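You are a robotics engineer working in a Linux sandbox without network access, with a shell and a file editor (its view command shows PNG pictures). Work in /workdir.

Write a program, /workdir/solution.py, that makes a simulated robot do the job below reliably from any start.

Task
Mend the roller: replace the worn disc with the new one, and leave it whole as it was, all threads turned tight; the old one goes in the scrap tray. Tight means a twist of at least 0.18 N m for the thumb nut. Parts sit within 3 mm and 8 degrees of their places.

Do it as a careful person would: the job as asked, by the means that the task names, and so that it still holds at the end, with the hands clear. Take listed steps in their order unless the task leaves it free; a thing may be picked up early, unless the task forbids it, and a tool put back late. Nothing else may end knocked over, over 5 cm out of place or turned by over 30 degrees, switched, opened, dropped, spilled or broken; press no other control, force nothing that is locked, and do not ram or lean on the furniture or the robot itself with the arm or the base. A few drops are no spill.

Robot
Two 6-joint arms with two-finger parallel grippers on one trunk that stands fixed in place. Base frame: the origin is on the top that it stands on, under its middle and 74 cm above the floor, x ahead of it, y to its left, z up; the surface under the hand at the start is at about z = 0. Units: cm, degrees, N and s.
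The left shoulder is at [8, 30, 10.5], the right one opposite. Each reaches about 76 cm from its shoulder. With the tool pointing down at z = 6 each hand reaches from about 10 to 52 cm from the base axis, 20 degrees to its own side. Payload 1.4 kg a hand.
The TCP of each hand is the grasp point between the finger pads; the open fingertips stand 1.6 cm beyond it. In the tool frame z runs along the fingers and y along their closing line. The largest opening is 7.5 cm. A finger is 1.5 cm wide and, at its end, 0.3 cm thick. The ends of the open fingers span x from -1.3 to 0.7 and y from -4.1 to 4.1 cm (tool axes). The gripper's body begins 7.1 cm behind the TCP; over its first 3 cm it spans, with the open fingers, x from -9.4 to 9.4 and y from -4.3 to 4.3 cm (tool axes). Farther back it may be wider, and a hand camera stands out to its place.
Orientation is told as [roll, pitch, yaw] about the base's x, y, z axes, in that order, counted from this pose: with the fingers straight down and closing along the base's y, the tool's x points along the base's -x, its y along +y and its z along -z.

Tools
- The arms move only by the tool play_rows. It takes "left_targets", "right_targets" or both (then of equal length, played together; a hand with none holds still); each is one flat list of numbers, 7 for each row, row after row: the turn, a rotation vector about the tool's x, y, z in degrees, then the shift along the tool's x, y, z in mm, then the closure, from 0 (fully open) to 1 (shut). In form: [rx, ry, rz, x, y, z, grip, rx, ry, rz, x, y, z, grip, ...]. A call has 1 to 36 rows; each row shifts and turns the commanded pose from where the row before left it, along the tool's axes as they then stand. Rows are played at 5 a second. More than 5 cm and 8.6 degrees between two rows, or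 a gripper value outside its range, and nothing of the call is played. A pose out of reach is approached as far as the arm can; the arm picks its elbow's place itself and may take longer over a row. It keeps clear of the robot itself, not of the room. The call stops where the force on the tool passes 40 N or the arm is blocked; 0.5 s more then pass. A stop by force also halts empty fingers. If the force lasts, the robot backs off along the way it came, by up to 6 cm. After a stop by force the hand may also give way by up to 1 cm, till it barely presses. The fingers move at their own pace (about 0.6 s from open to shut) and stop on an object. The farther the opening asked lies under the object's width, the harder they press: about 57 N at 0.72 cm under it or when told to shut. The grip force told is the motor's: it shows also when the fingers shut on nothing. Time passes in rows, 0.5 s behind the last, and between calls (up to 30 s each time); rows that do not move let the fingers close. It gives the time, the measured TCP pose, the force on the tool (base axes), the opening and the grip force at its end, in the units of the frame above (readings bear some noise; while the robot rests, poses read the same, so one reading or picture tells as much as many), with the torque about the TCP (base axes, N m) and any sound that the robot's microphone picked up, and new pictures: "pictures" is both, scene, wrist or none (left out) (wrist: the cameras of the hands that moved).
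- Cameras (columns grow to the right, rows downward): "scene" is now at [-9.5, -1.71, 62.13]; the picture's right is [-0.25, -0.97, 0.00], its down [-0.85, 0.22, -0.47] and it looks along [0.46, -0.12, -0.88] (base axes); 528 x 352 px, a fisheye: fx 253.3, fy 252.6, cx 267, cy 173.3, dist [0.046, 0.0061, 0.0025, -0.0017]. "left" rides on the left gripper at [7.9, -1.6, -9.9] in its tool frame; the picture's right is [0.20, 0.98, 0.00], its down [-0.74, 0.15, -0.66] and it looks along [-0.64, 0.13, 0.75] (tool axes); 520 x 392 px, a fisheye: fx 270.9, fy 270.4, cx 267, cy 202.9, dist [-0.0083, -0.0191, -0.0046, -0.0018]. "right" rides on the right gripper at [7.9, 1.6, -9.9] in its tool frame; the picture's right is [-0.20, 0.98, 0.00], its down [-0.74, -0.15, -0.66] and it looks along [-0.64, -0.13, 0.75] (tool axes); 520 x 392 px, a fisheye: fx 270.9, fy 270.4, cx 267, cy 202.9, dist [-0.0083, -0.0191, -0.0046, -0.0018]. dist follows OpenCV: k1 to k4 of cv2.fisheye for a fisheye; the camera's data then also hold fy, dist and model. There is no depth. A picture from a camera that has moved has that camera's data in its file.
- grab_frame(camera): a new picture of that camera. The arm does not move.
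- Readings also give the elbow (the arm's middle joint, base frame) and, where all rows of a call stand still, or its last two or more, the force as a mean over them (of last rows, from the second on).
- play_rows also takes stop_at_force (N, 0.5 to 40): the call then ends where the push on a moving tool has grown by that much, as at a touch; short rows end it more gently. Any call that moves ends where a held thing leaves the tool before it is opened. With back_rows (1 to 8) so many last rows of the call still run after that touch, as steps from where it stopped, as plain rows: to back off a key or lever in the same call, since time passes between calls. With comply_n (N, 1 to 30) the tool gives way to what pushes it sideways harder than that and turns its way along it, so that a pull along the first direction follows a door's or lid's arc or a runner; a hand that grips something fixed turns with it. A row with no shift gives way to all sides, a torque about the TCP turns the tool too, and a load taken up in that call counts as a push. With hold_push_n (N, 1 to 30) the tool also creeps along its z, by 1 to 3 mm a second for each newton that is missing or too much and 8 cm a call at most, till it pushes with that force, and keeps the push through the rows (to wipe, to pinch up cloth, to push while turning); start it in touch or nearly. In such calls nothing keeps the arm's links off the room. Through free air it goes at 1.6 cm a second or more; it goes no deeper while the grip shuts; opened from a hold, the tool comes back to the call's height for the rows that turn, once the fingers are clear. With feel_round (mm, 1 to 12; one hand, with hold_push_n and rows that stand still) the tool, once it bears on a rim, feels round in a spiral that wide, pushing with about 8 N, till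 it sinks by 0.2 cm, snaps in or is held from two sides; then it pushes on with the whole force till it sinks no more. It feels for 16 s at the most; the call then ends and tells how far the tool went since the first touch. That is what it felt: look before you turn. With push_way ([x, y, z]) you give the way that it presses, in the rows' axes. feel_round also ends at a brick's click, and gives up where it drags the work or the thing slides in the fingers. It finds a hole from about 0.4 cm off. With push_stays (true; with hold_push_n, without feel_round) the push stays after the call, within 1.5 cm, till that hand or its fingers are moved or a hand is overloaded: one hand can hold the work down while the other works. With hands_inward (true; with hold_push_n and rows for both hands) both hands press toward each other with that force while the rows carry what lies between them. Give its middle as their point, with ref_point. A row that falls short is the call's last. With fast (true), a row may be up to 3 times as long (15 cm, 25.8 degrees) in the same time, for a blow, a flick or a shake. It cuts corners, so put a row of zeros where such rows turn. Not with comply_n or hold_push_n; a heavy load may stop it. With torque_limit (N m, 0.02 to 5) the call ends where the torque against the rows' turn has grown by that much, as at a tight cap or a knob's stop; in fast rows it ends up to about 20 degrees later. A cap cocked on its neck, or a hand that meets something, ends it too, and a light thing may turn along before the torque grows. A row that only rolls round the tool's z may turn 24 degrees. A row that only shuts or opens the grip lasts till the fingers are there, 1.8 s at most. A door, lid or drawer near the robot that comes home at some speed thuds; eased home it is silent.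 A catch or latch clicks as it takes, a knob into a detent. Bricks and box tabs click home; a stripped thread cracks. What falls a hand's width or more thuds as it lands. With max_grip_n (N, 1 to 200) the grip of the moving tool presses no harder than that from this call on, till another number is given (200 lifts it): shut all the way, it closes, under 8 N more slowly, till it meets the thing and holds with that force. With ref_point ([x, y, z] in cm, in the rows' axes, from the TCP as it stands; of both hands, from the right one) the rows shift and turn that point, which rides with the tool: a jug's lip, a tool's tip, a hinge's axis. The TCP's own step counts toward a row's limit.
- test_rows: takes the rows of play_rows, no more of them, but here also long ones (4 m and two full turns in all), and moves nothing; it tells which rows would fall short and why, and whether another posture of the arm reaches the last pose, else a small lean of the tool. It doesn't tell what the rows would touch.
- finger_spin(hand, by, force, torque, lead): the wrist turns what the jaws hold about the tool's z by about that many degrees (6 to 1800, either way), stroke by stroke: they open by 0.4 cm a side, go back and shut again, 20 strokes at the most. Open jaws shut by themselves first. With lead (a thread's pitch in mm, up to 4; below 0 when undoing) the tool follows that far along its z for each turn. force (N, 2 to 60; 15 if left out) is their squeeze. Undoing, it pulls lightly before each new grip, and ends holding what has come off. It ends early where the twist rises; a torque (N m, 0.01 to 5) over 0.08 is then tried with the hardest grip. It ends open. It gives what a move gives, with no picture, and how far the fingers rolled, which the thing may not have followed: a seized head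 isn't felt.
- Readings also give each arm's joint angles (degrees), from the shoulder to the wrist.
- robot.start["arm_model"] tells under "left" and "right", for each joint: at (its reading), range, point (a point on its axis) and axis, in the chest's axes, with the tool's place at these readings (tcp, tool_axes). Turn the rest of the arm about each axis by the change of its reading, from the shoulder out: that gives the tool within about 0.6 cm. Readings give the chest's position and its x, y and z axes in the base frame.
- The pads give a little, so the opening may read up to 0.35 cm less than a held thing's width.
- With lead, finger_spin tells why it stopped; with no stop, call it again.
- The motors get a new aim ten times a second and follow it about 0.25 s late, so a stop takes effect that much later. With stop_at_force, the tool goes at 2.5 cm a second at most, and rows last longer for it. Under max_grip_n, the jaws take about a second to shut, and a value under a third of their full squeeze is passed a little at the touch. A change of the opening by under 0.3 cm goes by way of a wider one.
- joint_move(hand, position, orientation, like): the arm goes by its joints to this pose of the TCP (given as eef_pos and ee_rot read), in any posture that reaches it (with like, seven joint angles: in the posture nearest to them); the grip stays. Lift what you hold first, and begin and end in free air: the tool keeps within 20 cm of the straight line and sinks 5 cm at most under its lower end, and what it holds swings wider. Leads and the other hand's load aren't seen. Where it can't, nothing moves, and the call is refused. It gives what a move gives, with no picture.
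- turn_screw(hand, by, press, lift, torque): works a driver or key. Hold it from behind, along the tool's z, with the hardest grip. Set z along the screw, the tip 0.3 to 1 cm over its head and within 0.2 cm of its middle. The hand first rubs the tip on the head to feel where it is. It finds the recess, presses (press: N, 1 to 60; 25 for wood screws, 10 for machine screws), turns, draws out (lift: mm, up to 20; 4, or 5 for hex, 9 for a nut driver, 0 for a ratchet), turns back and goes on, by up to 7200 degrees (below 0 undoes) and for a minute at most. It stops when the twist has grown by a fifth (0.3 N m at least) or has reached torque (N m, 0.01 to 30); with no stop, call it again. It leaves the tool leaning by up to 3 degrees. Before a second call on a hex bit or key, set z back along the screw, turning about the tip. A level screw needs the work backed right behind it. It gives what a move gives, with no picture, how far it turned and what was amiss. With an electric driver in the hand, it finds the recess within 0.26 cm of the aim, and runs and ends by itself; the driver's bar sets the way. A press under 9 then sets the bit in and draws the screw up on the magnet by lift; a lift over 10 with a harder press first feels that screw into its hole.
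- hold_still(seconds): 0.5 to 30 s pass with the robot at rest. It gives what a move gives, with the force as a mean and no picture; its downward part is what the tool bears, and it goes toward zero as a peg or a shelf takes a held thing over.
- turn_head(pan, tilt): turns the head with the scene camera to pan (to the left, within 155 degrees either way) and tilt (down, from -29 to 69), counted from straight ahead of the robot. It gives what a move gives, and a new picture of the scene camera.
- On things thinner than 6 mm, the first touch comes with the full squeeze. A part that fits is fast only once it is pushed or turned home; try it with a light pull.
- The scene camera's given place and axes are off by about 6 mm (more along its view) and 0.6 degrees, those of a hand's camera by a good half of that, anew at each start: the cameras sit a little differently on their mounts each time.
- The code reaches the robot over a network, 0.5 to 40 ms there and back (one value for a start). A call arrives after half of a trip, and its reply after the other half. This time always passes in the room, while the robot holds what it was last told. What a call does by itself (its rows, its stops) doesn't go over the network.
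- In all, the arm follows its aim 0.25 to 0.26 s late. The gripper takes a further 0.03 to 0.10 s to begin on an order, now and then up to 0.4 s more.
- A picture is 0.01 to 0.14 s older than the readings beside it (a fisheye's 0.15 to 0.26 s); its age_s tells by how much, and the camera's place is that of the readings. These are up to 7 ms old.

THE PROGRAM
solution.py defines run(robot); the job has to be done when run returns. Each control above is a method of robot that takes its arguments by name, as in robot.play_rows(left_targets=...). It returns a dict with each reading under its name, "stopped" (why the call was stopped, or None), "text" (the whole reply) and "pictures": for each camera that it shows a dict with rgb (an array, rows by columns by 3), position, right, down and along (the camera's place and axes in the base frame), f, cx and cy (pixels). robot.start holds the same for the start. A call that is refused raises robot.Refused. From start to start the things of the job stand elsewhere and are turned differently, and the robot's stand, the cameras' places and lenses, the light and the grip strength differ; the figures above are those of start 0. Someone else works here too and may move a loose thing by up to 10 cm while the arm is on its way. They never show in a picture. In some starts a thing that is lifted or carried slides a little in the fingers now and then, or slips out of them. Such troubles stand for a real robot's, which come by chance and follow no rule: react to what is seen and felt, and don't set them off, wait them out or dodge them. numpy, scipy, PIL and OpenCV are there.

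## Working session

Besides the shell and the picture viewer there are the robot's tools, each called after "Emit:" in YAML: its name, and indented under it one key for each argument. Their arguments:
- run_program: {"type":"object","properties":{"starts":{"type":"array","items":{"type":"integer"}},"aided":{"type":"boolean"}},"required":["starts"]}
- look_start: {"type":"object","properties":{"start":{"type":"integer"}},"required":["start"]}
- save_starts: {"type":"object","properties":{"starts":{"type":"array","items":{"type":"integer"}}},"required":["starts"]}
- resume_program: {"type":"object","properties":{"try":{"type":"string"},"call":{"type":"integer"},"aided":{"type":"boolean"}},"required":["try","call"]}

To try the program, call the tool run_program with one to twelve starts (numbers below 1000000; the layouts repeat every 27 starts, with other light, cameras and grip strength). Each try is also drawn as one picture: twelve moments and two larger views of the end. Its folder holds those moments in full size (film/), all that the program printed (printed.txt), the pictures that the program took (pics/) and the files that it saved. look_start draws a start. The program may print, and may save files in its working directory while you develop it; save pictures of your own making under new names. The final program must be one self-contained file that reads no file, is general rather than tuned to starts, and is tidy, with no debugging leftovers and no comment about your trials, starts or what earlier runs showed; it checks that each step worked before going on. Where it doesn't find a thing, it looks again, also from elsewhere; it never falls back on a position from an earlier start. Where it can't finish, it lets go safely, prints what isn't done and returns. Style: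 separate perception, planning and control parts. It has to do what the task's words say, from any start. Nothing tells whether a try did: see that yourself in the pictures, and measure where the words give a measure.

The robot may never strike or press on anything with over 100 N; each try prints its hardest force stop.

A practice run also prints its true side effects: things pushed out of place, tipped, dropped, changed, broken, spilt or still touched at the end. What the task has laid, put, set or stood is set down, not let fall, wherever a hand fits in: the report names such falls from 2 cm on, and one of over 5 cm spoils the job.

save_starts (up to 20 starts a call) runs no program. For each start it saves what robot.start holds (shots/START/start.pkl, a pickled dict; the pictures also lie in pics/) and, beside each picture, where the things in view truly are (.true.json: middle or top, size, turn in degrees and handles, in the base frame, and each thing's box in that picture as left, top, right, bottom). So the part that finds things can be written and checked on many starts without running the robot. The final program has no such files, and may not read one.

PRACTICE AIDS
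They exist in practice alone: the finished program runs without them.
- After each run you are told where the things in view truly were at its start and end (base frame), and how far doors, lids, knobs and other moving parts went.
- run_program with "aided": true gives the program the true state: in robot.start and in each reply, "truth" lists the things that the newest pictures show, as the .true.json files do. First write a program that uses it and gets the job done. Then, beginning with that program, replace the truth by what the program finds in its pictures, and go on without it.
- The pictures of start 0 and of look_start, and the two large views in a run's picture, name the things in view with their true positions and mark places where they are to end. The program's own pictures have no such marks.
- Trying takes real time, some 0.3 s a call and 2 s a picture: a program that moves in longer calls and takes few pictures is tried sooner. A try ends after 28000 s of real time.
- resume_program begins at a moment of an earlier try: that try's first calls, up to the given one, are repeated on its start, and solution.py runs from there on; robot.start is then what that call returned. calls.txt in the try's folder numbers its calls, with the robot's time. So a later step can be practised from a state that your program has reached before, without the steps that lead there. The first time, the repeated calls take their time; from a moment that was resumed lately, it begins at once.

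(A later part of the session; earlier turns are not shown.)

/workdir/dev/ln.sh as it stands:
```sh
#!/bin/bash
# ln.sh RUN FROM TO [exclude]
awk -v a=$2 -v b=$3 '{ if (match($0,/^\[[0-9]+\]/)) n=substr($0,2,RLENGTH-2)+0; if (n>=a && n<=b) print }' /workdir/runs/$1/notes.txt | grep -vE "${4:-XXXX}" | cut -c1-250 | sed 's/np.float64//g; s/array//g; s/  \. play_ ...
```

```bash
cd /workdir && cat src/d_plan.py src/e_arm.py | grep -v '#DEV'
```

```text
# ======================================================================================
# Planning: things and arms are strings of balls, one (x, y, z, radius) to a row
# ======================================================================================

PAD_END = np.array([0.1, 0.0, 1.42])  # middle of the fingers' end, in the tool frame
AMPLE_ROOM = 2.5
HOVER = 7.0     # height from which the hand looks before it goes down
LEAN_BACK, LEAN_AHEAD = -33, 47  # degrees that the hand can lean at the table
STROKE = 136.0  # degrees that the nut is turned with one grip
YAW_CHOICES = sorted(range(-100, 101, 10), key=abs)


def between(first, last, step, turn_step=8.0):
    """Poses along the straight way from first to last, a row apart."""
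    twist = twist_between(first, last)
    count = int(np.ceil(max(length(twist[:3]) / step, length(twist[3:]) / DEG / turn_step, 1e-6)))
    return [twisted(first, twist * (i + 1) / count) for i in range(count)]


def hand_pose(point, yaw, lean):
    """Fingers ending at point and closing level, leaning forward along yaw."""
    axes = euler(0, -lean, yaw) @ TOOL_DOWN
    return pose(point - axes @ PAD_END + UP * 0.6 * abs(np.sin(lean * DEG)), axes)


def carrying(in_hand, point, yaw):
    """The tool pose, heading along yaw, that stands a held part upright at point."""
    tool = inverse(in_hand)
    return upright(point, point[2], yaw + 90 - bearing(tool[:3, 1])) @ tool


def upright_lean(in_hand):
    """The hand's lean at which a held part is upright."""
    return np.arctan2(-in_hand[0, 2], -in_hand[2, 2]) / DEG


def setting_down(part, in_hand, spot, yaw):
    """The tool pose that stands a held part on a spot, as upright as the hand can lean."""
    tool = hand_pose(spot, yaw, np.clip(upright_lean(in_hand), LEAN_BACK, LEAN_AHEAD))
    held = tool @ in_hand
    return shifted(tool, spot + UP * part.clearance(tilt_of(held)) - part.middle(held))


def beads(radius, gap, *corners):
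    """Balls strung along a line through the corners."""
    centres = np.vstack([np.linspace(first, last, int(length(np.subtract(last, first)) / gap) + 2)
                         for first, last in zip(corners, corners[1:])])
    return np.c_[centres, np.full(len(centres), radius)]


def moved(frame, *strings):
    balls = np.vstack(strings)
    return np.c_[transform(frame, balls[:, :3]), balls[:, 3]]


def gaps(balls, others):
    return (cdist(balls[:, :3], others[:, :3]) - others[:, 3]).min(1) - balls[:, 3]


def part_balls(part):
    half = part.height / 2
    return beads(half, 9, *lathe((part.radius - 0.8 * half, half), sides=12), UP * half)


def hand_balls(opening):
    """Gripper body, camera and fingers, in the tool frame."""
    strings = [beads(2, 3, (-7.4, -4, -9), (-0.5, -5, -9), (-0.5, 5, -9), (-7.4, 4, -9),
                     (-7.4, -4, -9)), beads(2.5, 3, (7.9, -1.6, -9.9), (7.9, 1.6, -9.9))]
    finger = np.vstack([
        beads(0.4, 1.5, (0.4, 2.2, -5.5), (0.4, 0.1, 1.2), (-0.9, 0.1, 1.2), (-4.4, 0.6, -2.9),
              (-8, 1.2, -4.8)), beads(1.2, 2, (-8.5, 1.3, -6.1), (0, 1.4, -6.1))])
    return np.vstack(strings + [(finger + [0, opening / 2, 0, 0]) * [1, side, 1, 1]
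                                for side in (-1, 1)])


ROLLER_BALLS = np.vstack([
    beads(2.9, 1.5, (0, 0, 0), (0, 0, 8.5)), beads(0.6, 0.6, (0, 0, 11), (0, 0, STUD_TOP - 0.5)),
    beads(1.2, 2, (0, -5.7, -0.3), (0, 5.7, -0.3)),
    beads(1.3, 1.5, (3, 3.5, 0), (3, -3.5, 0), (-3, -3.5, 0), (-3, 3.5, 0), (3, 3.5, 0))])
TRAY_BALLS = np.vstack([beads(0.5, 1.2, *box(TRAY_HALF[0] - 0.3, TRAY_HALF[1] - 0.3, z, z)[
    [0, 2, 6, 4, 0]]) for z in (1, TRAY_RIM - 0.4)])
LEAFLET_BALLS = np.vstack([beads(1.5, 2, (1.5 + z / 2, -LEAFLET_HALF_WIDTH, z),
                                 (1.5 + z / 2, LEAFLET_HALF_WIDTH, z)) for z in range(0, 27, 2)])
TRUNK_BALLS = np.vstack([beads(5.5, 3, (0, 0, 0), (0, 0, 4)), beads(3, 3, (0, 0, 0), (-9, 0, 35))])


class Kinematics:
    """An arm as its motors read it."""

    def __init__(self, start, side):
        self.side, model = side, start["arm_model"][side]
        chest = pose(start["chest position"], np.array(start["chest axes"]).T)
        self.used = length(np.array(model["axis"])) > 0.5
        self.rest = np.array(model["at"])[self.used]
        self.low, self.high = np.array(model["range"])[self.used].T
        self.points = transform(chest, model["point"])[self.used]
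        axes = np.array(model["axis"])[self.used] @ chest[:3, :3].T
        self.axes = axes / length(axes)[:, None]
        tool_axes = Rotation.from_matrix(np.array(model["tool_axes"]).T).as_matrix()
        self.tool = chest @ pose(model["tcp"], tool_axes)
        self.foot = self.points[0] * [1, 1, 0]

    def forward(self, joints):
        """The tool's pose, and each joint's axis and a point on it."""
        motion, axes, points = np.eye(4), [], []
        for axis, point, change in zip(self.axes, self.points, joints - self.rest):
            axes.append(motion[:3, :3] @ axis)
            points.append(transform(motion, point))
            motion = turned(motion, axes[-1] * change * DEG, points[-1])
        return motion @ self.tool, np.array(axes), np.array(points)

    def solve(self, goal):
        """Joint angles for a tool pose, and the degrees left to the nearest joint limit."""
        joints, scale = self.rest.copy(), np.array([1, 1, 1, 20, 20, 20])
        swing = self.facing(goal[:3, 3]) - self.facing(self.tool[:3, 3])
        joints[0] += swing * self.axes[0, 2]
        joints[5] += (bearing(goal[:3, 1]) - bearing(self.tool[:3, 1]) - swing) * self.axes[5, 2]
        for _ in range(30):
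            joints[5] = wrap(joints[5])
            tool, axes, points = self.forward(joints)
            error = twist_between(tool, goal) * scale
            if length(error) < 0.02:
                return joints, np.min([joints - self.low, self.high - joints])
            slopes = np.c_[np.cross(axes, tool[:3, 3] - points), axes] * scale
            step = np.linalg.solve(slopes @ slopes.T + np.eye(6), slopes @ error) / DEG
            joints += step * min(1, 20 / np.abs(step).max())
        return joints, -90.0

    def facing(self, point):
        return bearing(point - self.foot)

    def balls(self, joints, hand):
        """The foot with the upper arm, the forearm with the wrist, and the hand."""
        tool, _, points = self.forward(joints)
        plate = beads(4, 3, self.foot + [0, -8, -2.5], self.foot + [0, 8, -2.5])
        return (np.vstack([plate, beads(6, 3, self.foot, points[1]), beads(4, 3, *points[1:3])]),
                beads(4.5, 4, *points[2:]), moved(tool, hand))

    def gap(self, joints, hand, obstacles):
        """How near the arm comes to the obstacles, the table or itself."""
        upper_arm, forearm, hand = self.balls(joints, hand)
        bulky = hand[hand[:, 3] > 1.1]
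        return min(gaps(np.vstack([forearm, hand]), obstacles).min(), gaps(hand, upper_arm).min(),
                   (bulky[:, 2] - bulky[:, 3]).min() + 1)

    def room(self, tools, hand, obstacles):
        """The least room at some tool poses; two degrees to a joint limit count as 1 cm."""
        least = np.inf
        for tool in tools:
            joints, margin = self.solve(tool)
            least = min(least, margin / 2, self.gap(joints, hand, obstacles))
        return least

    def route(self, start, goal, hand, obstacles):
        """Tool poses from start to goal by way of the lowest cruising height that leaves room."""
        def joints_at(tool, height):
            joints = self.solve(shifted(tool, UP * max(0, height - tool[2, 3])))[0]
            return np.clip(joints, self.low + 3, self.high - 3)

        def way(height):
            stops = [joints_at(start, 0), joints_at(start, height / 2), joints_at(start, height),
                     joints_at(goal, height), joints_at(goal, height / 2), joints_at(goal, 0)]
            path = stops[:1]
            for first, last in zip(stops, stops[1:]):
                if np.abs(last - first).max() > 0.1:
                    count = len(between(self.forward(first)[0], self.forward(last)[0], 3, 7))
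                    path += list(np.linspace(first, last, count + 1)[1:])
            return path

        def spare_room(path):
            """Room is asked for the more, the farther the path is from its ends."""
            room = np.array([self.gap(joints, hand, obstacles) for joints in path])
            growth = 0.6 * np.arange(len(path)) - 0.3
            asked = np.minimum(room[0] + growth, room[-1] + growth[::-1]).clip(max=AMPLE_ROOM)
            return (room - asked).min()

        path, spare = first_good(map(way, (0, 12, 16, 20, 23, 26, 30)), spare_room, 0)
        if spare < -AMPLE_ROOM - 0.5:
            raise Blocked(f"the {self.side} arm has no free way")
        return [self.forward(joints)[0] for joints in path[1:-1]] + [goal]

    def rest_pose(self):
        """Swung out to the side, clear of the bench and of the head's view."""
        yaw = 35 * np.sign(self.foot[1])
        return hand_pose(self.foot + 23 * heading(yaw) + 14 * UP, yaw, 10)


class Bench:
    """What is known to be where, and the hand poses that follow from it."""

    def __init__(self):
        self.stand = self.tray = self.leaflet = None
        self.mounted = {part: part.seat for part in (WORN_DISC, FLANGE, NUT)}  # heights
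        self.lying = {}         # poses of the parts on the table or in the tray
        self.hanging = None     # pose of a part that has fallen askew on the stud
        self.resting_arms = {}  # their balls
        self.clutter = np.zeros(TABLE.shape[:2], bool)

    def on_axis(self, height=0.0):
        return self.stand[:3, 3] + UP * height

    def on_shaft(self, height):
        return shifted(self.stand, UP * height)

    def roller_shape(self, but=None):
        """The roller as it is now, in the stand's frame."""
        shape, top = list(STAND), DISC_SEAT
        for part, height in self.mounted.items():
            if part is not but:  # a disc has play on the shaft, so its spokes are no landmark
                shape += placed(vague(part) if part is NEW_DISC else part.shape, pose(UP * height))
                top = max(top, height + part.height)
        return shape + [(UNSURE, cylinder(0.8, top, STUD_TOP + 0.5))]

    def floor(self, point):
        """The height of what lies under a point."""
        for frame, half, height in ((self.tray, TRAY_HALF, TRAY_FLOOR),
                                    (self.stand, PLATE_HALF, PLATE_TOP)):
            if all(np.abs(transform(inverse(frame), point)[:2]) < half):
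                return height
        return 0.0

    def in_tray(self, part):
        return self.floor(part.middle(self.lying[part])) == TRAY_FLOOR

    def obstacles(self, model, but=None, roller=True):
        strings = [TRUNK_BALLS]
        strings += [balls for side, balls in self.resting_arms.items() if side != model.side]
        things = [(self.tray, TRAY_BALLS), (self.leaflet, LEAFLET_BALLS)]
        things += [(frame, part_balls(part)) for part, frame in self.lying.items()
                   if part is not but]
        if roller and self.stand is not None:
            things += [(self.stand, ROLLER_BALLS)]
            things += [(self.on_shaft(z), part_balls(part)) for part, z in self.mounted.items()]
        return np.vstack(strings + [moved(*thing) for thing in things if thing[0] is not None])

    def lean_at_roller(self, model, part):
        """The least lean that lets the hand turn as far as a part needs, and the room then."""
        height, swing = (STUD_TOP + 1, STROKE / 2) if part is NUT else (STUD_TOP + 2.2, 32)
        facing, obstacles = model.facing(self.on_axis()), self.obstacles(model, roller=False)
        return first_good(range(15, 41, 5), lambda lean: model.room(
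            [hand_pose(self.on_axis(height), facing + yaw, lean) for yaw in (-swing, swing)],
            hand_balls(part.opening), obstacles), 1.5)[0]

    def lookouts(self, model):
        """Poses from which the hand camera overlooks the table."""
        for reach, swing in ((17, -10), (17, -35), (17, -70), (30, -75), (28, -25), (22, 20)):
            yaw = swing * np.sign(model.foot[1])
            view = hand_pose(model.foot + reach * heading(yaw) + 13.5 * UP, yaw, 3)
            if model.room([view], hand_balls(7.5), self.obstacles(model)) > 1.5:
                yield view

    def side_view(self, model):
        """A pose, well clear of the roller, from which the hand camera sees it."""
        facing, obstacles = model.facing(self.on_axis()), self.obstacles(model)
        views = (hand_pose(self.on_axis(13) - back * heading(facing + yaw), facing + yaw, 25)
                 for yaw in YAW_CHOICES for back in (14, 12))
        return first_good(views, lambda view: model.room([view], hand_balls(7.5), obstacles),
                          AMPLE_ROOM)[0]

    def top_view(self, model, swing=0):
        yaw = model.facing(self.on_axis()) + swing
        return hand_pose(self.on_axis(STUD_TOP + 2.5) - 2 * heading(yaw), yaw,
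                         self.lean_at_roller(model, NEW_DISC) + 3)

    def grip_on(self, part, frame, yaw, lean):
        """The tool pose that grips a part; each finger meets a disc between two spokes."""
        if not is_upright(frame):
            axes = hand_pose(UP, yaw, lean)[:3, :3]
            return pose(part.middle(frame) - axes @ (PAD_END - 0.3 * UP), axes)
        if part in (NEW_DISC, WORN_DISC):
            yaw -= wrap(yaw - bearing(frame[:3, 0]) - 10, 20)
        return hand_pose(frame[:3, 3] + part.tip_height * UP, yaw, lean)

    def mounting_yaw(self, part, in_hand, near):
        """The nearest yaw of the hand at which the held part's bore fits the shaft."""
        frame = carrying(in_hand, self.on_axis(), near) @ in_hand
        mismatch = wrap(bearing(frame[:, 0]) - bearing(self.stand[:, 0]), 60)
        return near - mismatch if part is NEW_DISC else near

    def plan_pick(self, models, part, frame, failed):
        """Arm, yaw and lean for a loose part, unlike the failed ones; None if it is out of reach."""
        middle = part.middle(frame)
        low = middle[2] < DISC_SEAT
        models = sorted(models, key=lambda model: length(middle + self.on_axis() - 2 * model.foot))
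        obstacles = {model: self.obstacles(model, but=part, roller=low) for model in models}

        def ways(leans):
            return [(model, model.facing(middle) + yaw, lean)
                    for model, lean in leans for yaw in YAW_CHOICES]

        def room(way):
            model, yaw, lean = way
            grip = self.grip_on(part, frame, yaw, lean)
            least = model.room([grip, shifted(grip, (HOVER if low else 3) * UP)],
                               hand_balls(part.opening), obstacles[model])
            tries = sum(side == model.side and abs(wrap(yaw - other)) < 25 for side, other in failed)
            return min(least, 0.3 / tries) if tries else least

        if is_upright(frame):
            fitting = ways([(model, self.lean_at_roller(model, part)) for model in models])
        elif tilt_of(frame) > 170:
            fitting = ways([(model, lean) for lean in (LEAN_AHEAD, LEAN_BACK) for model in models])
        else:  # across its level diameter, leaning so that the hand can tip it upright
            fitting = [(model, bearing(-way * frame[:, 2]), max(way * lean, LEAN_BACK))
                       for lean in (LEAN_AHEAD, 25, 10, -5, -22) for way in (1, -1)
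                       for model in models]
        best = first_good(fitting, room, 2)
        if best[1] < 0.7:
            others = ways([(model, lean) for lean in (30, 15, 40, 0, -20) for model in models])
            best = better(best, first_good(others, room, 2))
        return best[0] if best[1] > -1.3 else None

    def plan_parking(self, model, part, in_hand):
        """A bare spot near the roller with room all round, and the hand's yaw there."""
        obstacles = self.obstacles(model)
        bare = ring_mean(self.clutter.astype(np.float32), 0, part.radius + 3) < 0.01
        spots = TABLE[::8, ::8][bare[::8, ::8]]
        roomy = gaps(np.c_[spots, np.full(len(spots), part.radius)], obstacles) > 4
        in_view = (spots[:, 0] > model.foot[0] + 4) & (spots[:, 0] < self.stand[0, 3] + 4)
        spots = sorted(spots[roomy & in_view], key=lambda spot: length(spot - self.on_axis()))
        yaws = (0, 30, -30) if upright_lean(in_hand) > 0 else (0, 45, -45, 80, -80)
        ways = ((spot, model.facing(spot) + yaw) for spot in spots[:80] for yaw in yaws)
        return self._roomiest(model, part, in_hand, ways, 3.5)

    def plan_scrapping(self, model, in_hand):
        """A spot on the tray's floor, and the hand's yaw there."""
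        spot = self.tray[:3, 3] + TRAY_FLOOR * UP
        ways = ((spot, model.facing(spot) + yaw) for yaw in YAW_CHOICES)
        return self._roomiest(model, WORN_DISC, in_hand, ways, 1.5)

    def _roomiest(self, model, part, in_hand, ways, enough):
        obstacles, hand = self.obstacles(model), hand_balls(2 * part.radius + 1)
        way, room = first_good(ways, lambda way: model.room(
            [setting_down(part, in_hand, way[0] + lift * UP, way[1]) for lift in (0, HOVER)],
            hand, obstacles), enough)
        return way if room > 0 else None


# ======================================================================================
# Control
# ======================================================================================

FIRM_GRIP, LIGHT_GRIP = 200, 16  # limits of the grip force, N


class Calibration:
    """Kalman filter for how far an arm and its camera truly are from their readings."""

    FOOT, OFFSET, PLAY, SAG, MOUNT = (slice(0, 3), slice(3, 9), slice(9, 15), slice(15, 18),
                                      slice(18, 24))
    SLACK = np.array([0.17, 0.08, 0.05, 0.05, 0.08, 0.08])  # degrees of play in each joint

    def __init__(self, kinematics, mount):
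        self.kinematics, self.nominal_mount = kinematics, mount
        self.state = np.zeros(24)
        self.state[self.SAG] = 0.02
        self.covariance = np.diag(np.square(np.r_[
            1.2, 1.2, 0.1, 2.0, [1.3] * 5, self.SLACK, 0.01, 0.015, 0.025,
            [0.06] * 3, [0.25 * DEG] * 3]))

    def mount(self, state=None):
        """The camera in the tool frame. Seen fingertips leave it free to turn about them."""
        twist = (self.state if state is None else state)[self.MOUNT]
        return pose(twist[:3], turn(twist[3:])) @ self.nominal_mount

    def model(self, joints, state=None):
        """The arm's true kinematics near a posture."""
        state = self.state if state is None else state
        _, axes, points = self.kinematics.forward(joints)
        levers = (np.cross(points[5] - points, -UP) * axes).sum(1)
        model = copy(self.kinematics)
        model.rest = model.rest - state[self.OFFSET] - state[self.PLAY]
        model.rest[1:4] -= state[self.SAG] * levers[1:4]
        model.points = model.points + state[self.FOOT]
        model.tool = shifted(model.tool, state[self.FOOT])
        return model

    def error(self, joints, state=None):
        """The motion that takes the tool from where it is read to where it is."""
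        read, true = (model.forward(joints)[0]
                      for model in (self.kinematics, self.model(joints, state)))
        return true @ inverse(read)

    def travelled(self, degrees):
        """Joints that have moved lie anew within their play."""
        kept = np.ones(len(self.state))
        kept[self.PLAY] = np.exp(-np.abs(degrees) - 0.05)
        self.state *= kept
        self.covariance *= np.outer(kept, kept)
        self.covariance[self.PLAY, self.PLAY] += np.diag(
            self.SLACK ** 2 * (1 - kept[self.PLAY] ** 2))

    def camera(self, reading, joints, state=None):
        return self.error(joints, state) @ reading @ self.mount(state)

    def landmark_slopes(self, reading, joints, landmark):
        """How a landmark would seem to move for a change of each state variable."""
        camera = self.camera(reading, joints)
        seeming = [camera @ inverse(self.camera(reading, joints, self.state + step)) @ landmark
                   for step in 1e-4 * np.eye(len(self.state))]
        return np.array([twist_between(landmark, frame) for frame in seeming]).T / 1e-4

    def learn(self, picture, reading, joints, shape, landmark):
        """Locate a hand camera's picture against a landmark, if that is seen well."""
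        slopes = self.landmark_slopes(reading, joints, landmark)
        expected = slopes @ self.covariance @ slopes.T + spread(0.02, 0.02, 0.1, 0.1)
        fit = fit_shape([picture], shape, landmark, expected, (6, 4, 3, 2, 2))
        if fit.share < 0.6:
            start = slide_onto_colours(picture, shape, landmark, 70)
            again = fit_shape([picture], shape, landmark, expected, (14, 10, 8, 5, 3, 2, 2),
                              start=start)
            fit = max(fit, again, key=lambda candidate: candidate.matched)
        if fit.share < 0.5 or fit.matched < 60:
            return
        gain = self.covariance @ slopes.T @ np.linalg.inv(expected)
        self.state += gain @ twist_between(landmark, fit.frame)
        self.covariance -= gain @ (expected - fit.covariance) @ gain.T
        picture.camera = landmark @ inverse(fit.frame) @ picture.camera
        picture.located = True


class Arm:
    """One arm, moved in true (calibrated) poses."""

    FULL_OPENING = 7.5
    MAX_ROWS = 36

    def __init__(self, robot, side):
        self.robot, self.side = robot, side
        self.kinematics = Kinematics(robot.start, side)
        self.joints, self.closure = self.kinematics.rest, 0.0
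        self.load = self.in_hand = None  # the held part, and its pose in the tool frame
        camera = Picture(robot.start["pictures"][side]).camera
        self.calibration = Calibration(self.kinematics, inverse(self.kinematics.tool) @ camera)
        self._take(robot.start)
        self.command = self.reading

    def _take(self, reply):
        side = self.side
        self.reply = reply
        self.reading = pose(reply[side + "_eef_pos"], euler(*reply[side + "_ee_rot"]) @ TOOL_DOWN)
        joints = np.array(reply[side + "_joint angles"])[self.kinematics.used]
        self.calibration.travelled(joints - self.joints)
        self.joints, self.opening = joints, reply[side + "_width"]
        self.force = np.array(reply.get(side + "_mean force") or reply[side + "_ft_force"])
        self.torque = np.array(reply[side + "_wrist_torque"])

    @property
    def tool(self):
        return self.calibration.error(self.joints) @ self.reading

    @property
    def yaw(self):
        return bearing(self.tool[:, 1]) - 90

    @property
    def held(self):
        """The pose of the held part."""
        return self.tool @ self.in_hand

    @property
    def model(self):
        return self.calibration.model(self.joints)

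    @property
    def hand(self):
        load = [moved(self.in_hand, part_balls(self.load))] if self.load else []
        return np.vstack([hand_balls(self.opening)] + load)

    def as_read(self, goal):
        """What the motors read when the tool truly is at goal."""
        return inverse(self.calibration.error(self.model.solve(goal)[0])) @ goal

    def play(self, commands, closures=None, **options):
        """Play one row for each commanded pose; False if the robot stopped early."""
        closures = [self.closure] * len(commands) if closures is None else closures
        for first in range(0, len(commands), self.MAX_ROWS):
            rows = []
            for command, closure in list(zip(commands, closures))[first:first + self.MAX_ROWS]:
                step = inverse(self.command) @ command
                rows += [*(turn_of(step[:3, :3]) / DEG), *(10 * step[:3, 3]), closure]
                self.command, self.closure = command, closure
            targets = {self.side + "_targets": [float(value) for value in rows]}
            width = self.opening
            self._take(self.robot.play_rows(**targets, **options))
            stopped = self.reply["stopped"] or "out of reach" in self.reply["text"]
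            if stopped:
                self.command = self.reading
            if self.load and self.opening < max(width / 2, 0.5):
                part, self.load = self.load, None
                raise Slip(f"the {part.name} slipped out of the fingers")
            if stopped:
                return False
        return True

    def move(self, *goals, step=4.5, turn_step=8.4, rest=0, **options):
        """Move through the goals in straight lines, by step cm a row."""
        commands = [self.command]
        for goal in goals:
            commands += between(commands[-1], self.as_read(goal), step, turn_step)
        return self.play(commands[1:] + commands[-1:] * rest, **options)

    def travel(self, goal, obstacles):
        if not any(self.move(*self.model.route(self.tool, goal, self.hand, obstacles))
                   for _ in range(2)):
            raise Blocked(f"the {self.side} arm was held up on its way")
        self.command = twisted(self.command, twist_between(self.command, self.reading) / 2)

    def settle(self, goal, within=0.1, tries=3):
        """Work off what joint friction leaves between the tool and its goal."""
        for _ in range(tries):
            miss = twist_between(self.tool, goal)
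            if length(miss[:3]) < within:
                break
            self.play([twisted(self.command, miss * [0.8, 0.8, 0.8, 0.5, 0.5, 0.5])])

    def sink(self, goal, step, steer):
        """Go down to goal in steps; True if something bears the tool before it is there."""
        lag = 0.0
        while self.tool[2, 3] > goal[2, 3]:
            before = self.tool
            change = twist_between(before, goal) * [0.7, 0.7, 0, 0.3, 0.3, 0.3] * steer
            self.play([shifted(twisted(self.command, change), -step * UP)])
            sunk = before[2, 3] - self.tool[2, 3]
            lag = 0.0 if sunk > 0.6 * step else lag + step - sunk
            if lag > (0.3 if self.force[2] > 3 else 0.9):
                return True
        return False

    def grasp(self, part, frame, least_width):
        """Shut the fingers on a part with the given pose; False if they do not find it."""
        self.set_opening(0, max_grip_n=FIRM_GRIP)
        if not least_width < self.opening < 2 * part.radius + 0.4:
            return False
        self.load, self.in_hand = part, inverse(self.tool) @ frame
        self.in_hand[1, 3] = 0
        return True

    def release(self):
        """Take the push off the held part, then open the fingers a little."""
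        self.load = None
        self.play([self.reading] * 3, [1.0, 1.0, self.closure_for(self.opening + 1.2)])

    def rise(self, height, step=1.5):
        self.move(shifted(self.tool, height * UP), step=step)

    def closure_for(self, opening):
        return float(np.clip(1 - opening / self.FULL_OPENING, 0, 1))

    def set_opening(self, opening, **options):
        self.play([self.command], [self.closure_for(opening)], **options)

    def _snap(self):
        self.play([self.command], pictures="wrist")
        return Picture(self.reply["pictures"][self.side])

    def look(self):
        """A picture of the hand camera, with the gripper's own parts blanked out."""
        picture = self._snap()
        picture.camera = self.calibration.mount()
        picture.cover(finger_shape(self.opening) + [(DARK, box(1.9, 7, -7.5, -7.1))], 4)
        picture.camera = self.tool @ picture.camera
        return picture

    def find_own_camera(self):
        """Learn where the camera sits on the hand from how it sees the open fingers."""
        picture = self._snap()
        picture.camera = self.calibration.mount()
        picture.cover([(DARK, box(4.5, 8, -7.5, -5.6) - [3.3, 0, 0])], 0)
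        lever = np.eye(6)
        lever[:3, 3:] = np.cross(picture.camera[:3, 3], np.eye(3)).T
        covariance = lever @ spread(0.35, 0.35, 0.2, 0.2) @ lever.T
        fit = fit_shape([picture], finger_shape(self.opening), pose(), covariance,
                        (30, 30, 20, 12, 8, 5, 3, 2, 2))
        if fit.share > 0.6:
            self.calibration.nominal_mount = inverse(fit.frame) @ picture.camera
        return fit.share > 0.6
```

```bash
cd /workdir && grep -n -i "stopped\|force stop" runs/024_start22/notes.txt | cut -c1-260 | head -20; echo; grep -n -i "stopped\|force stop" runs/024_start19/notes.txt | cut -c1-260 | head -20; awk 'length>100{print FILENAME": "FNR": "length}' solution.py
```

```text
1220:[313]   . play_r l t511 [11.75, 4.36, 2.04] [0.0, -17.6, -98.8] F [0.5, 0.5, 2.6] T [0.01, 0.11, 0.02] w 6.38 0.00 left hand out of reach, approached as far as the arm can: row 1 (row 1: the arm would meet the robot's body; short by 0.9 cm and 0.0 degrees
1458:[346]   . play_r l t561 [28.74, 39.54, 1.88] [0.4, -16.7, 27.4] F [0.1, -0.7, 2.3] T [0.08, 0.04, 0.01] w 6.43 0.10 stops so far: 2, the hardest at 42 N stopped in row 1 (left hand): the force on the tool passed its limit at 42 N (the readings are from af
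1460:[348]   . play_r l t563 [28.73, 39.53, 1.85] [0.5, -16.7, 27.4] F [-0.1, -0.4, 3.8] T [0.14, 0.05, -0.02] w 6.43 0.00 stops so far: 3, the hardest at 42 N stopped in row 1 (left hand): the force on the tool passed its limit at 42 N (the readings are from 

888:[312]   . play_r r t481 [42.48, -4.5, 2.08] [0.6, -38.5, -18.1] F [-1.09, 0.29, 3.01] T [0.03, 0.0, 0.01] w 0.00 0.10 stops so far: 1, the hardest at 40 N stopped in row 1 (right hand): the force on the tool passed its limit at 40 N (the readings are from 
solution.py: 472: 101
solution.py: 488: 101
solution.py: 978: 101
solution.py: 993: 101
solution.py: 1609: 102
solution.py: 1703: 101
```

```bash
cd /workdir && cat src/z_dev.py; cat src/x9.py; cat dev/dg.py
```

```text
# ---- DEV
import pickle as _pk, traceback as _tb, warnings as _w
_w.filterwarnings("ignore", message="Gimbal")
np.set_printoptions(precision=2, suppress=True, linewidth=220)
_LOG = []
_NOTES = open('notes.txt', 'w')
def note(*a):
    print('[%d]' % (len(_LOG) - 1), *[('%.2f' % x if isinstance(x, (float, np.floating)) else x) for x in a], file=_NOTES, flush=True)
def _pp(T): return np.r_[T[:3, 3], Rotation.from_matrix(T[:3, :3]).as_euler('xyz', degrees=True)]
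def _tp(T): return np.r_[T[:3, 3], Rotation.from_matrix(T[:3, :3] @ TOOL_DOWN).as_euler('xyz', degrees=True)]
class _Rec:
    def __init__(s, robot):
        s._r = robot; s.start = robot.start; s.Refused = robot.Refused; _LOG.append(('start', {}, robot.start)); s.last = {}
    def __getattr__(s, name):
        def call(**kw):
            r = getattr(s._r, name)(**kw); _LOG.append((name, kw, r))
            side = kw.get('hand') or ('left' if 'left_targets' in kw else 'right' if 'right_targets' in kw else None)
            extra = [l[:300] for l in r['text'].split('\n') if not l.startswith(('time', 'left_', 'right_', 'chest', 'head', 'truth', 'left joints allow', 'right joints allow', 'taken'))]
            if side and side + '_eef_pos' in r:
                note('  .', name[:6], side[0], 't%.0f' % r['time'], r[side + '_eef_pos'], r[side + '_ee_rot'], 'F', r.get(side + '_mean force') or r[side + '_ft_force'], 'T', r[side + '_wrist_torque'], 'w', r[side + '_width'], r[side + '_grasp_force'], *extra)
            elif name != 'test_rows': note('  .', name, *extra)
            if r.get('pictures'):
                for t in r.get('truth') or []:
                    if 'centre' not in t or t['name'] == 'nylon spacer' or (t['name'] == 'disc' and t['centre'][2] in (6.0, 8.8) and t['yaw'] == -90): continue
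                    v = (t['centre'], t['yaw'], t['tilt'])
                    if s.last.get(t['name']) != v: note('     TRUTH', t['name'], *v); s.last[t['name']] = v
            return r
        return call
import io as _io
_BASE = [0]
def _key(r): return (r['time'], r.get('left_eef_pos'), r.get('right_eef_pos'))
class _P(_pk.Pickler):
    def persistent_id(s, o):
        if isinstance(o, _Rec): return 'robot'
        if isinstance(o, Part): return [k for k, v in globals().items() if v is o][0]
        if isinstance(o, type) and globals().get(o.__name__) is o: return o.__name__
def checkpoint(job, index):
    b = _io.BytesIO(); _P(b).dump(job)
    n = max(i for i, l in enumerate(_LOG) if 'time' in l[2])
    if n: _pk.dump((_key(_LOG[n][2]), _BASE[0] + n, index, b.getvalue()), open('ck_%d_call%d.pkl' % (index, _BASE[0] + n), 'wb'))
    note('CHECKPOINT', index, 'call', _BASE[0] + n)
def restore(robot):
    for f, blob in _CK.items():
        key, n, index, data = _pk.loads(bytes.fromhex(blob))
        if np.abs(np.hstack(key) - np.hstack(_key(robot.start))).max() < 0.3:
            class U(_pk.Unpickler):
                def persistent_load(s, i): return robot if i == 'robot' else globals()[i]
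            _BASE[0] = n; note('RESTORED', f)
            return U(_io.BytesIO(data)).load(), index
    raise RuntimeError('no checkpoint %s' % (_key(robot.start),))
_CAMS = {}
def _cam(J, arm, p): _CAMS[len(_LOG) - 1] = dict(side=arm.side, camera=p.camera, tool=arm.tool, mount=arm.calibration.mount(), opening=arm.opening, load=arm.load and arm.load.name, held=arm.held if arm.load else None, stand=J.stand, located=p.located, mounted=[q.name for q in J.mounted])
_run = run
def run(robot):
    try: _run(_Rec(robot))
    except Exception: note(_tb.format_exc()); print(_tb.format_exc()[-600:])
    finally: _pk.dump(_LOG, open('log.pkl', 'wb')); _pk.dump(_CAMS, open('cams.pkl', 'wb'))

# drop test over the stud
_B={'n':0};_rng=[None]
_sl=Job.sight_load
def _sl2(self,arm,view):
    if _rng[0] is None: _rng[0]=np.random.default_rng(int(abs(self.robot.start['pictures']['scene']['position'][0])*1e4)+_SEED)
    if _B['n']>0:
        _B['n']-=1
        off=heading(_rng[0].uniform(0,360))*_rng[0].uniform(0.1,0.6)
        arm.move(view);arm.settle(shifted(view,off-0.5*UP))
        note('DROP',arm.load.name,off)
        arm.play([arm.command]*3,[arm.closure_for(arm.opening+0.6)]*3)
        arm.play([arm.command],[1.0])
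    return _sl(self,arm,view)
Job.sight_load=_sl2
_persist=Job.persist
def _p2(self,part,attempt):
    _B['n']=2
    return _persist(self,part,attempt)
Job.persist=_p2
_SEED=5
# dg.py GLOB: digest of runs
import sys,glob,re,pickle,numpy as np
for d in sorted(glob.glob('/workdir/runs/'+sys.argv[1]),key=lambda d:int(d.split('start')[1].split('_')[0])):
    t=open(d+'/notes.txt').read()
    reg=[(int(a),float(b)) for a,b in re.findall(r'register (\d+) (\S+)',t)]
    bad=sum(1 for a,b in reg if a<60 or b<.5)
    F=[np.abs(eval(x)).max() for x in re.findall(r' F (\[[^\]]*\])',t)]
    ti=[float(x) for x in re.findall(r'tighten \S+ (\S+)',t)]
    st=re.findall(r'stroke (\d+) (\w+) (\S+) (\S+) \[ *\S+ +\S+ +(\S+)',t)
    print(d.split('start')[1],'reg bad %d/%d'%(bad,len(reg)),'probes',len(re.findall('probe ',t)),'held',len(re.findall(r'\] held',t)),'found min',min(re.findall(r'FOUND [a-z ]+ (\S+)',t) or ['-']),'n',t.count('FOUND'),
      'route',min([float(x) for x in re.findall(r'route \d+ (\S+)',t)]),'pick',min([float(x) for x in re.findall(r'\] pick .* (\S+)\n',t)] or [9]),'Fmax %.0f'%max(F),'tight',ti[-3:],len(ti),'free max %.2f'%max(ti[:-3] or [0]),st and (st[-1][0],st[-1][2]),'zmin',st and min(float(s[4]) for s in st),'stops',len(re.findall('stopped in|out of reach',t)),set(re.findall(r'heard: (\w+)',t)))
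```

```bash
cd /workdir && dev/ln.sh 024_start19 303 316 'fit' | cut -c1-230; echo ------; dev/ln.sh 024_start22 338 352 'fit' | cut -c1-230; grep -n "stops so far: 1" runs/024_start22/notes.txt | head -1 | cut -c1-330
```

```text
[303] r t468 [43.09, -4.64, 11.5] [3.4, -39.7, -19.8] F [0.4, 0.1, 0.7] T [-0.01, 0.06, 0.0] w 6.43 0.00
[304] r t469 [43.1, -4.64, 11.46] [3.4, -39.7, -19.8] F [0.32, 0.24, 0.26] T [-0.01, 0.03, 0.03] w 6.43 0.10
[304] register 0 0.00 [0. 0. 0. 0. 0. 0.]
[304] blob end flange 0.00 [39.75 5.25 0. ]
[304] blob end flange 0.06 [45. -6.5 0. ]
[304] FOUND end flange 0.43 [43.69 -4.85 2.54] 90.86 79.93
[305] r t472 [43.63, -4.02, 7.31] [5.8, -41.0, -21.6] F [-0.5, -0.6, 2.0] T [0.03, -0.05, 0.01] w 6.43 0.10
[306] r t473 [43.61, -4.01, 7.29] [5.8, -41.0, -21.6] F [-0.48, 0.58, 1.87] T [0.0, -0.03, 0.01] w 6.43 0.10
[306] TRUTH roller leaflet [51.9, -10.1, 13.3] -94.00 0
[306] register 0 0.00 [0. 0. 0. 0. 0. 0.]
[306] blob end flange 0.03 [ 36.25 -14.25 0. ]
[306] blob end flange 0.24 [46.25 -7.25 0. ]
[306] FOUND end flange 0.33 [43.86 -4.63 2.74] 94.26 76.21
[307] r t475 [43.92, -3.47, 6.5] [6.5, -41.4, -21.9] F [-2.1, -0.4, 3.5] T [0.06, -0.09, 0.04] w 6.43 0.10
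[308] r t476 [43.91, -3.47, 6.48] [6.5, -41.4, -21.9] F [-1.84, 0.18, 3.49] T [0.06, -0.12, 0.03] w 6.43 0.10
[308] TRUTH roller leaflet [52.4, -10.1, 13.3] -95.00 0
[308] register 0 0.00 [0. 0. 0. 0. 0. 0.]
[308] blob end flange 0.16 [ 36. -13.5 0. ]
[308] blob end flange 0.23 [46.75 -7.25 0. ]
[308] FOUND end flange 0.54 [43.69 -4.22 2.47] 96.64 74.90
[309] r t478 [43.76, -3.02, 5.1] [7.4, -42.0, -22.1] F [-3.2, -0.8, 5.5] T [0.13, -0.03, 0.1] w 6.43 0.00
[310] r t479 [43.27, -3.35, 4.04] [6.0, -40.8, -21.3] F [-0.1, 0.5, 2.6] T [0.0, -0.01, 0.03] w 6.43 0.10
[311] r t480 [43.01, -3.64, 3.48] [4.1, -40.0, -20.2] F [0.2, 2.0, 0.9] T [-0.01, 0.07, -0.01] w 6.43 0.40
[312] r t481 [42.48, -4.5, 2.08] [0.6, -38.5, -18.1] F [-1.09, 0.29, 3.01] T [0.03, 0.0, 0.01] w 0.00 0.10 stops so far: 1, the hardest at 40 N stopped in row 1 (right hand): the force on the tool passed its limit at 40 N (the rea
[313] r t482 [41.93, -5.82, 2.24] [-3.6, -38.7, -16.6] F [-2.41, -1.37, 2.25] T [-0.17, -0.12, -0.27] w 6.36 0.10 stops so far: 1, the hardest at 40 N
[314] r t484 [41.93, -5.83, 8.93] [-3.4, -38.6, -17.0] F [0.5, 0.0, -0.1] T [-0.06, -0.08, -0.04] w 6.39 0.00 stops so far: 1, the hardest at 40 N
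[314] pick right ((14.375327466976891), 40) -0.88
[315] r t486 [41.94, -5.82, 8.93] [-3.3, -38.6, -17.0] F [0.12, 0.45, -0.37] T [0.0, -0.06, -0.02] w 6.39 0.10 stops so far: 1, the hardest at 40 N
[315] route 11 0.30
[316] r t488 [43.12, -3.91, 11.18] [2.4, -41.0, 12.1] F [-0.2, 0.0, 1.0] T [-0.02, 0.05, 0.01] w 6.39 0.10 stops so far: 1, the hardest at 40 N
------
[338] l t548 [28.46, 38.46, 8.86] [0.6, -16.4, -1.3] F [-0.5, -0.5, 0.3] T [0.04, -0.02, -0.03] w 6.44 0.10 stops so far: 1, the hardest at 42 N
[338] pick left ((28.82250952395742), 15) 2.46
[339] l t549 [28.46, 38.47, 8.85] [0.6, -16.4, -1.3] F [0.0, -0.23, -0.43] T [-0.01, 0.02, -0.01] w 6.44 0.10 stops so far: 1, the hardest at 42 N
[339] route 6 1.42
[340] l t551 [29.49, 38.33, 7.88] [-0.6, -16.5, 27.4] F [-1.1, -0.5, 0.2] T [-0.02, 0.0, -0.03] w 6.44 0.10 stops so far: 1, the hardest at 42 N
[341] l t551 [29.49, 38.33, 7.88] [-0.6, -16.4, 27.4] F [0.06, 0.22, 0.12] T [0.01, -0.01, -0.04] w 6.44 0.00 stops so far: 1, the hardest at 42 N
[341] register 0 0.00 [0. 0. 0. 0. 0. 0.]
[341] blob end flange 0.05 [37.5 36.75 0. ]
[341] blob end flange 0.00 [28.25 38.25 0. ]
[341] FOUND end flange 0.36 [29.01 39.15 -2.07] 5.96 -140.25
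[342] l t554 [28.84, 39.52, 1.89] [-0.1, -16.2, 27.4] F [0.3, -0.9, 6.3] T [0.11, 0.17, 0.07] w 6.43 0.00 stops so far: 1, the hardest at 42 N
[343] l t555 [28.82, 39.56, 1.89] [-0.1, -16.2, 27.5] F [-0.31, -0.62, 6.13] T [0.13, 0.15, 0.04] w 6.43 0.20 stops so far: 1, the hardest at 42 N
[343] register 0 0.00 [0. 0. 0. 0. 0. 0.]
[343] blob end flange 0.03 [26.75 41.5 0. ]
[343] blob end flange 0.03 [26.75 41.5 0. ]
[344] l t558 [28.82, 39.58, 1.79] [0.0, -16.3, 27.5] F [-2.5, -3.7, 19.6] T [0.43, 0.42, 0.11] w 6.43 0.10 stops so far: 1, the hardest at 42 N
[345] l t558 [28.81, 39.59, 1.78] [0.2, -16.3, 27.5] F [-2.34, -4.32, 20.8] T [0.5, 0.51, 0.13] w 6.43 0.00 stops so far: 1, the hardest at 42 N
[345] register 0 0.00 [0. 0. 0. 0. 0. 0.]
[345] blob end flange 0.05 [26.75 41.5 0. ]
[345] blob end flange 0.05 [26.75 41.5 0. ]
[346] l t561 [28.74, 39.54, 1.88] [0.4, -16.7, 27.4] F [0.1, -0.7, 2.3] T [0.08, 0.04, 0.01] w 6.43 0.10 stops so far: 2, the hardest at 42 N stopped in row 1 (left hand): the force on the tool passed its limit at 42 N (the readin
[347] l t562 [28.82, 39.5, 1.74] [0.3, -16.7, 27.4] F [-4.0, -2.3, 22.6] T [0.13, 0.23, 0.1] w 6.43 0.10 stops so far: 2, the hardest at 42 N
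[348] l t563 [28.73, 39.53, 1.85] [0.5, -16.7, 27.4] F [-0.1, -0.4, 3.8] T [0.14, 0.05, -0.02] w 6.43 0.00 stops so far: 3, the hardest at 42 N stopped in row 1 (left hand): the force on the tool passed its limit at 42 N (the read
[349] l t564 [28.81, 39.54, 1.86] [0.5, -16.8, 27.5] F [-1.08, -0.88, 3.89] T [-0.02, 0.07, -0.04] w 0.00 30.80 stops so far: 3, the hardest at 42 N
[350] l t565 [28.85, 39.52, 1.91] [0.5, -16.9, 27.4] F [0.18, -0.11, 0.37] T [-0.01, 0.03, -0.01] w 6.37 0.10 stops so far: 3, the hardest at 42 N
[351] l t567 [28.54, 39.51, 8.39] [0.6, -15.6, 27.4] F [-0.6, 0.1, -1.0] T [0.0, -0.02, -0.02] w 6.37 0.10 stops so far: 3, the hardest at 42 N
[351] pick left ((-28.299363457830303), 15) 4.42
[352] l t568 [28.55, 39.51, 8.39] [0.6, -15.7, 27.4] F [-0.34, -0.04, -0.22] T [-0.01, -0.01, -0.06] w 6.37 0.10 stops so far: 3, the hardest at 42 N
[352] route 10 1.48
1220:[313]   . play_r l t511 [11.75, 4.36, 2.04] [0.0, -17.6, -98.8] F [0.5, 0.5, 2.6] T [0.01, 0.11, 0.02] w 6.38 0.00 left hand out of reach, approached as far as the arm can: row 1 (row 1: the arm would meet the robot's body; short by 0.9 cm and 0.0 degrees) stops so far: 1, the hardest at 42 N stopped in row 1 (left hand): t
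```

```bash
cd /workdir && dev/ln.sh 024_start22 305 314 'fit|blob' | cut -c1-200; python3 - <<'E'
import glob,re,numpy as np
for pat in ('022_*','024_*','023_*'):
    rows=[]
    for d in glob.glob('/workdir/runs/'+pat):
        try:t=open(d+'/notes.txt').read()
        except: continue
        for m in re.finditer(r'\[(\d+)\] FOUND ([a-z ]+) (\S+) \[ *(\S+) +(\S+) +(\S+) *\] (\S+)',t):
            n,name,r,x,y,z,tilt=m.groups();z=float(z);tilt=float(tilt)
            R,H={'thumb nut':(1.72,1.8),'end flange':(2.2,1)}.get(name,(2.8,2))
            rows.append((z,tilt,float(r),name,d[-7:],n,R,H))
    print(pat,len(rows))
    import math
    g=[(round(z-(R*abs(math.sin(math.radians(t)))+H/2*abs(math.cos(math.radians(t)))),2),round(t),r,name,d,n) for z,t,r,name,d,n,R,H in rows]
    g.sort()
    print(g[:14]);print(g[-8:])
E
grep -n "FOUND" src/*.py
```

```text
[305] l t486 [11.31, 4.33, 10.51] [0.0, -16.2, -98.7] F [0.9, 0.4, -1.6] T [-0.04, 0.01, -0.02] w 6.40 0.10
[306] l t486 [11.31, 4.33, 10.51] [0.0, -16.2, -98.7] F [0.39, 0.51, -0.59] T [-0.06, -0.01, -0.02] w 6.40 0.10
[306] register 346 0.88 [ 0.04 -0.08 0.1 -0.2 0.06 -0.06]
[306] FOUND end flange 0.29 [12.07 4.97 -1.15] 13.12 33.98
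[307] l t494 [11.83, 4.33, 2.53] [0.5, -16.6, -99.0] F [0.0, 0.2, 0.5] T [0.02, -0.02, 0.0] w 6.40 0.00
[308] l t495 [11.83, 4.33, 2.53] [0.5, -16.6, -99.0] F [0.0, -0.16, 0.65] T [0.02, -0.01, 0.01] w 6.40 0.10
[308] register 356 0.77 [ 0.03 -0.04 0.15 -0.33 0.04 0.11]
[309] l t502 [11.83, 4.32, 2.0] [0.3, -16.8, -99.0] F [0.8, 3.0, 14.5] T [0.19, 0.44, -0.13] w 6.38 0.00
[310] l t503 [11.83, 4.33, 2.0] [0.3, -16.8, -99.0] F [0.63, 1.95, 14.37] T [0.21, 0.46, -0.07] w 6.38 0.00
[310] register 345 0.78 [-0.05 -0.06 0.03 -0.15 0.13 -0.05]
[311] l t509 [11.73, 4.34, 1.92] [0.5, -17.1, -99.1] F [2.2, 4.9, 24.4] T [0.28, 0.79, -0.25] w 6.38 0.00
[312] l t510 [11.72, 4.63, 1.5] [-0.2, -16.8, -98.7] F [1.1, 7.4, 36.3] T [0.42, 0.82, -0.36] w 6.38 0.00
[313] l t511 [11.75, 4.36, 2.04] [0.0, -17.6, -98.8] F [0.5, 0.5, 2.6] T [0.01, 0.11, 0.02] w 6.38 0.00 left hand out of reach, approached as far as the arm can: row 1 (row 1: the arm would meet the r
[314] l t512 [11.74, 4.33, 2.04] [-0.1, -17.6, -98.8] F [-0.25, 0.81, 3.82] T [0.07, 0.01, -0.01] w 3.23 52.10 stops so far: 1, the hardest at 42 N
022_* 120
[(-0.23, 0, 0.89, 'thumb nut', 'start57', '254'), (-0.19, 0, 0.92, 'thumb nut', 'start53', '236'), (-0.18, 0, 0.96, 'thumb nut', 'start63', '236'), (-0.17, 0, 0.95, 'thumb nut', 'start62', '239'), (-0.15, 0, 0.93, 'thumb nut', 'start61', '236'), (-0.15, 1, 0.82, 'end flange', 'start59', '205'), (-0.14, 0, 0.95, 'thumb nut', 'start57', '256'), (-0.14, 0, 0.98, 'thumb nut', 'start61', '234'), (-0.14, 0, 0.99, 'thumb nut', 'start52', '235'), (-0.14, 1, 0.97, 'thumb nut', 'start56', '243'), (-0.13, 0, 0.9, 'thumb nut', 'start61', '238'), (-0.13, 1, 0.81, 'end flange', 'start59', '207'), (-0.13, 1, 0.83, 'end flange', 'start59', '209'), (-0.12, 0, 1.0, 'thumb nut', 'start54', '243')]
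[(0.4, 0, 1.0, 'worn disc', 'start56', '162'), (0.4, 0, 1.0, 'worn disc', 'start57', '176'), (0.4, 0, 1.0, 'worn disc', 'start58', '161'), (0.4, 0, 1.0, 'worn disc', 'start59', '160'), (0.4, 0, 1.0, 'worn disc', 'start60', '160'), (0.4, 0, 1.0, 'worn disc', 'start61', '156'), (0.4, 0, 1.0, 'worn disc', 'start62', '159'), (0.4, 0, 1.0, 'worn disc', 'start63', '158')]
024_* 198
[(-2.8, 6, 0.36, 'end flange', 'start22', '341'), (-2.76, 4, 0.3, 'end flange', 'start22', '365'), (-2.2, 19, 0.23, 'end flange', 'start22', '361'), (-2.14, 13, 0.29, 'end flange', 'start22', '306'), (-1.57, 6, 0.29, 'end flange', 'start22', '334'), (-1.56, 12, 0.25, 'end flange', 'start22', '356'), (-1.47, 6, 0.29, 'end flange', 'start22', '336'), (-1.43, 9, 0.26, 'end flange', 'start22', '370'), (-1.2, 1, 0.34, 'end flange', 'start19', '360'), (-0.82, 8, 0.63, 'thumb nut', 'start22', '723'), (-0.77, 8, 0.64, 'thumb nut', 'start22', '725'), (-0.57, 4, 0.19, 'thumb nut', 'start22', '583'), (-0.54, 4, 0.58, 'thumb nut', 'start22', '727'), (-0.51, 3, 0.55, 'end flange', 'start17', '195')]
[(0.4, 0, 1.0, 'worn disc', 'start22', '165'), (0.4, 0, 1.0, 'worn disc', 'start23', '160'), (0.4, 0, 1.0, 'worn disc', 'start25', '158'), (0.4, 90, 0.61, 'end flange', 'start22', '445'), (0.49, 90, 0.55, 'end flange', 'start22', '447'), (0.51, 94, 0.33, 'end flange', 'start19', '306'), (0.53, 89, 0.59, 'end flange', 'start22', '440'), (0.6, 90, 0.58, 'end flange', 'start22', '443')]
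023_* 0
[]
[]
src/c_things.py:131:            note('FOUND', part.name, best[1], part.middle(best[0].frame), tilt_of(best[0].frame), bearing(best[0].frame[:, 2]))  #DEV
```

```bash
cd /workdir && cat dev/ed.py && awk 'length>100{print FNR": "$0}' solution.py && python3 - <<'E'
import ast,collections,re
src=open('/workdir/solution.py').read()
t=ast.parse(src)
names=collections.Counter(re.findall(r'[A-Za-z_][A-Za-z_0-9]*',src))
for n in ast.walk(t):
    if isinstance(n,(ast.FunctionDef,ast.ClassDef)) and names[n.name]<2: print('unused def',n.name)
    if isinstance(n,ast.Name) and isinstance(n.ctx,ast.Store) and names[n.id]<2: print('unused name',n.id,n.lineno)
    if isinstance(n,ast.Attribute) and isinstance(n.ctx,ast.Store) and names[n.attr]<2: print('unused attr',n.attr,n.lineno)
    if isinstance(n,ast.FunctionDef):
        used={x.id for x in ast.walk(n) if isinstance(x,ast.Name) and isinstance(x.ctx,ast.Load)}
        for a in n.args.args:
            if a.arg not in used and a.arg!='self': print('unused arg',n.name,a.arg)
        for x in ast.walk(n):
            if isinstance(x,ast.Name) and isinstance(x.ctx,ast.Store) and x.id not in used and x.id!='_': print('unused local',n.name,x.id)
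E
grep -n "note(\|DEV\|_cam(\|checkpoint" solution.py
```

```text
def sub(f,a,b,n=1):
    s=open('/workdir/src/'+f).read(); assert s.count(a)>=1,(f,a); open('/workdir/src/'+f,'w').write(s.replace(a,b) if n==0 else s.replace(a,b,n))
def cut(f,a,b,new):
    s=open('/workdir/src/'+f).read(); i=s.index(a); j=s.index(b,i); open('/workdir/src/'+f,'w').write(s[:i]+new+s[j:])
472:     return cv2.remap(image.astype(np.float32), pixels, None, cv2.INTER_LINEAR) * picture.sees(pixels)
488:     return mean_over(view, lambda x, y: (np.hypot(x, y) >= inner) & (np.hypot(x, y) <= outer), outer)
978:         """Arm, yaw and lean for a loose part, unlike the failed ones; None if it is out of reach."""
993:             tries = sum(side == model.side and abs(wrap(yaw - other)) < 25 for side, other in failed)
1609:             if self.working is arm and length(twist_between(expected, tray) * [1, 1, 0, 0, 0, 7]) < 2:
1703:             self.swing(arm, (height + 0.6, height + 0.8), (-half, half), **(BRISK if stroke else {}))
```

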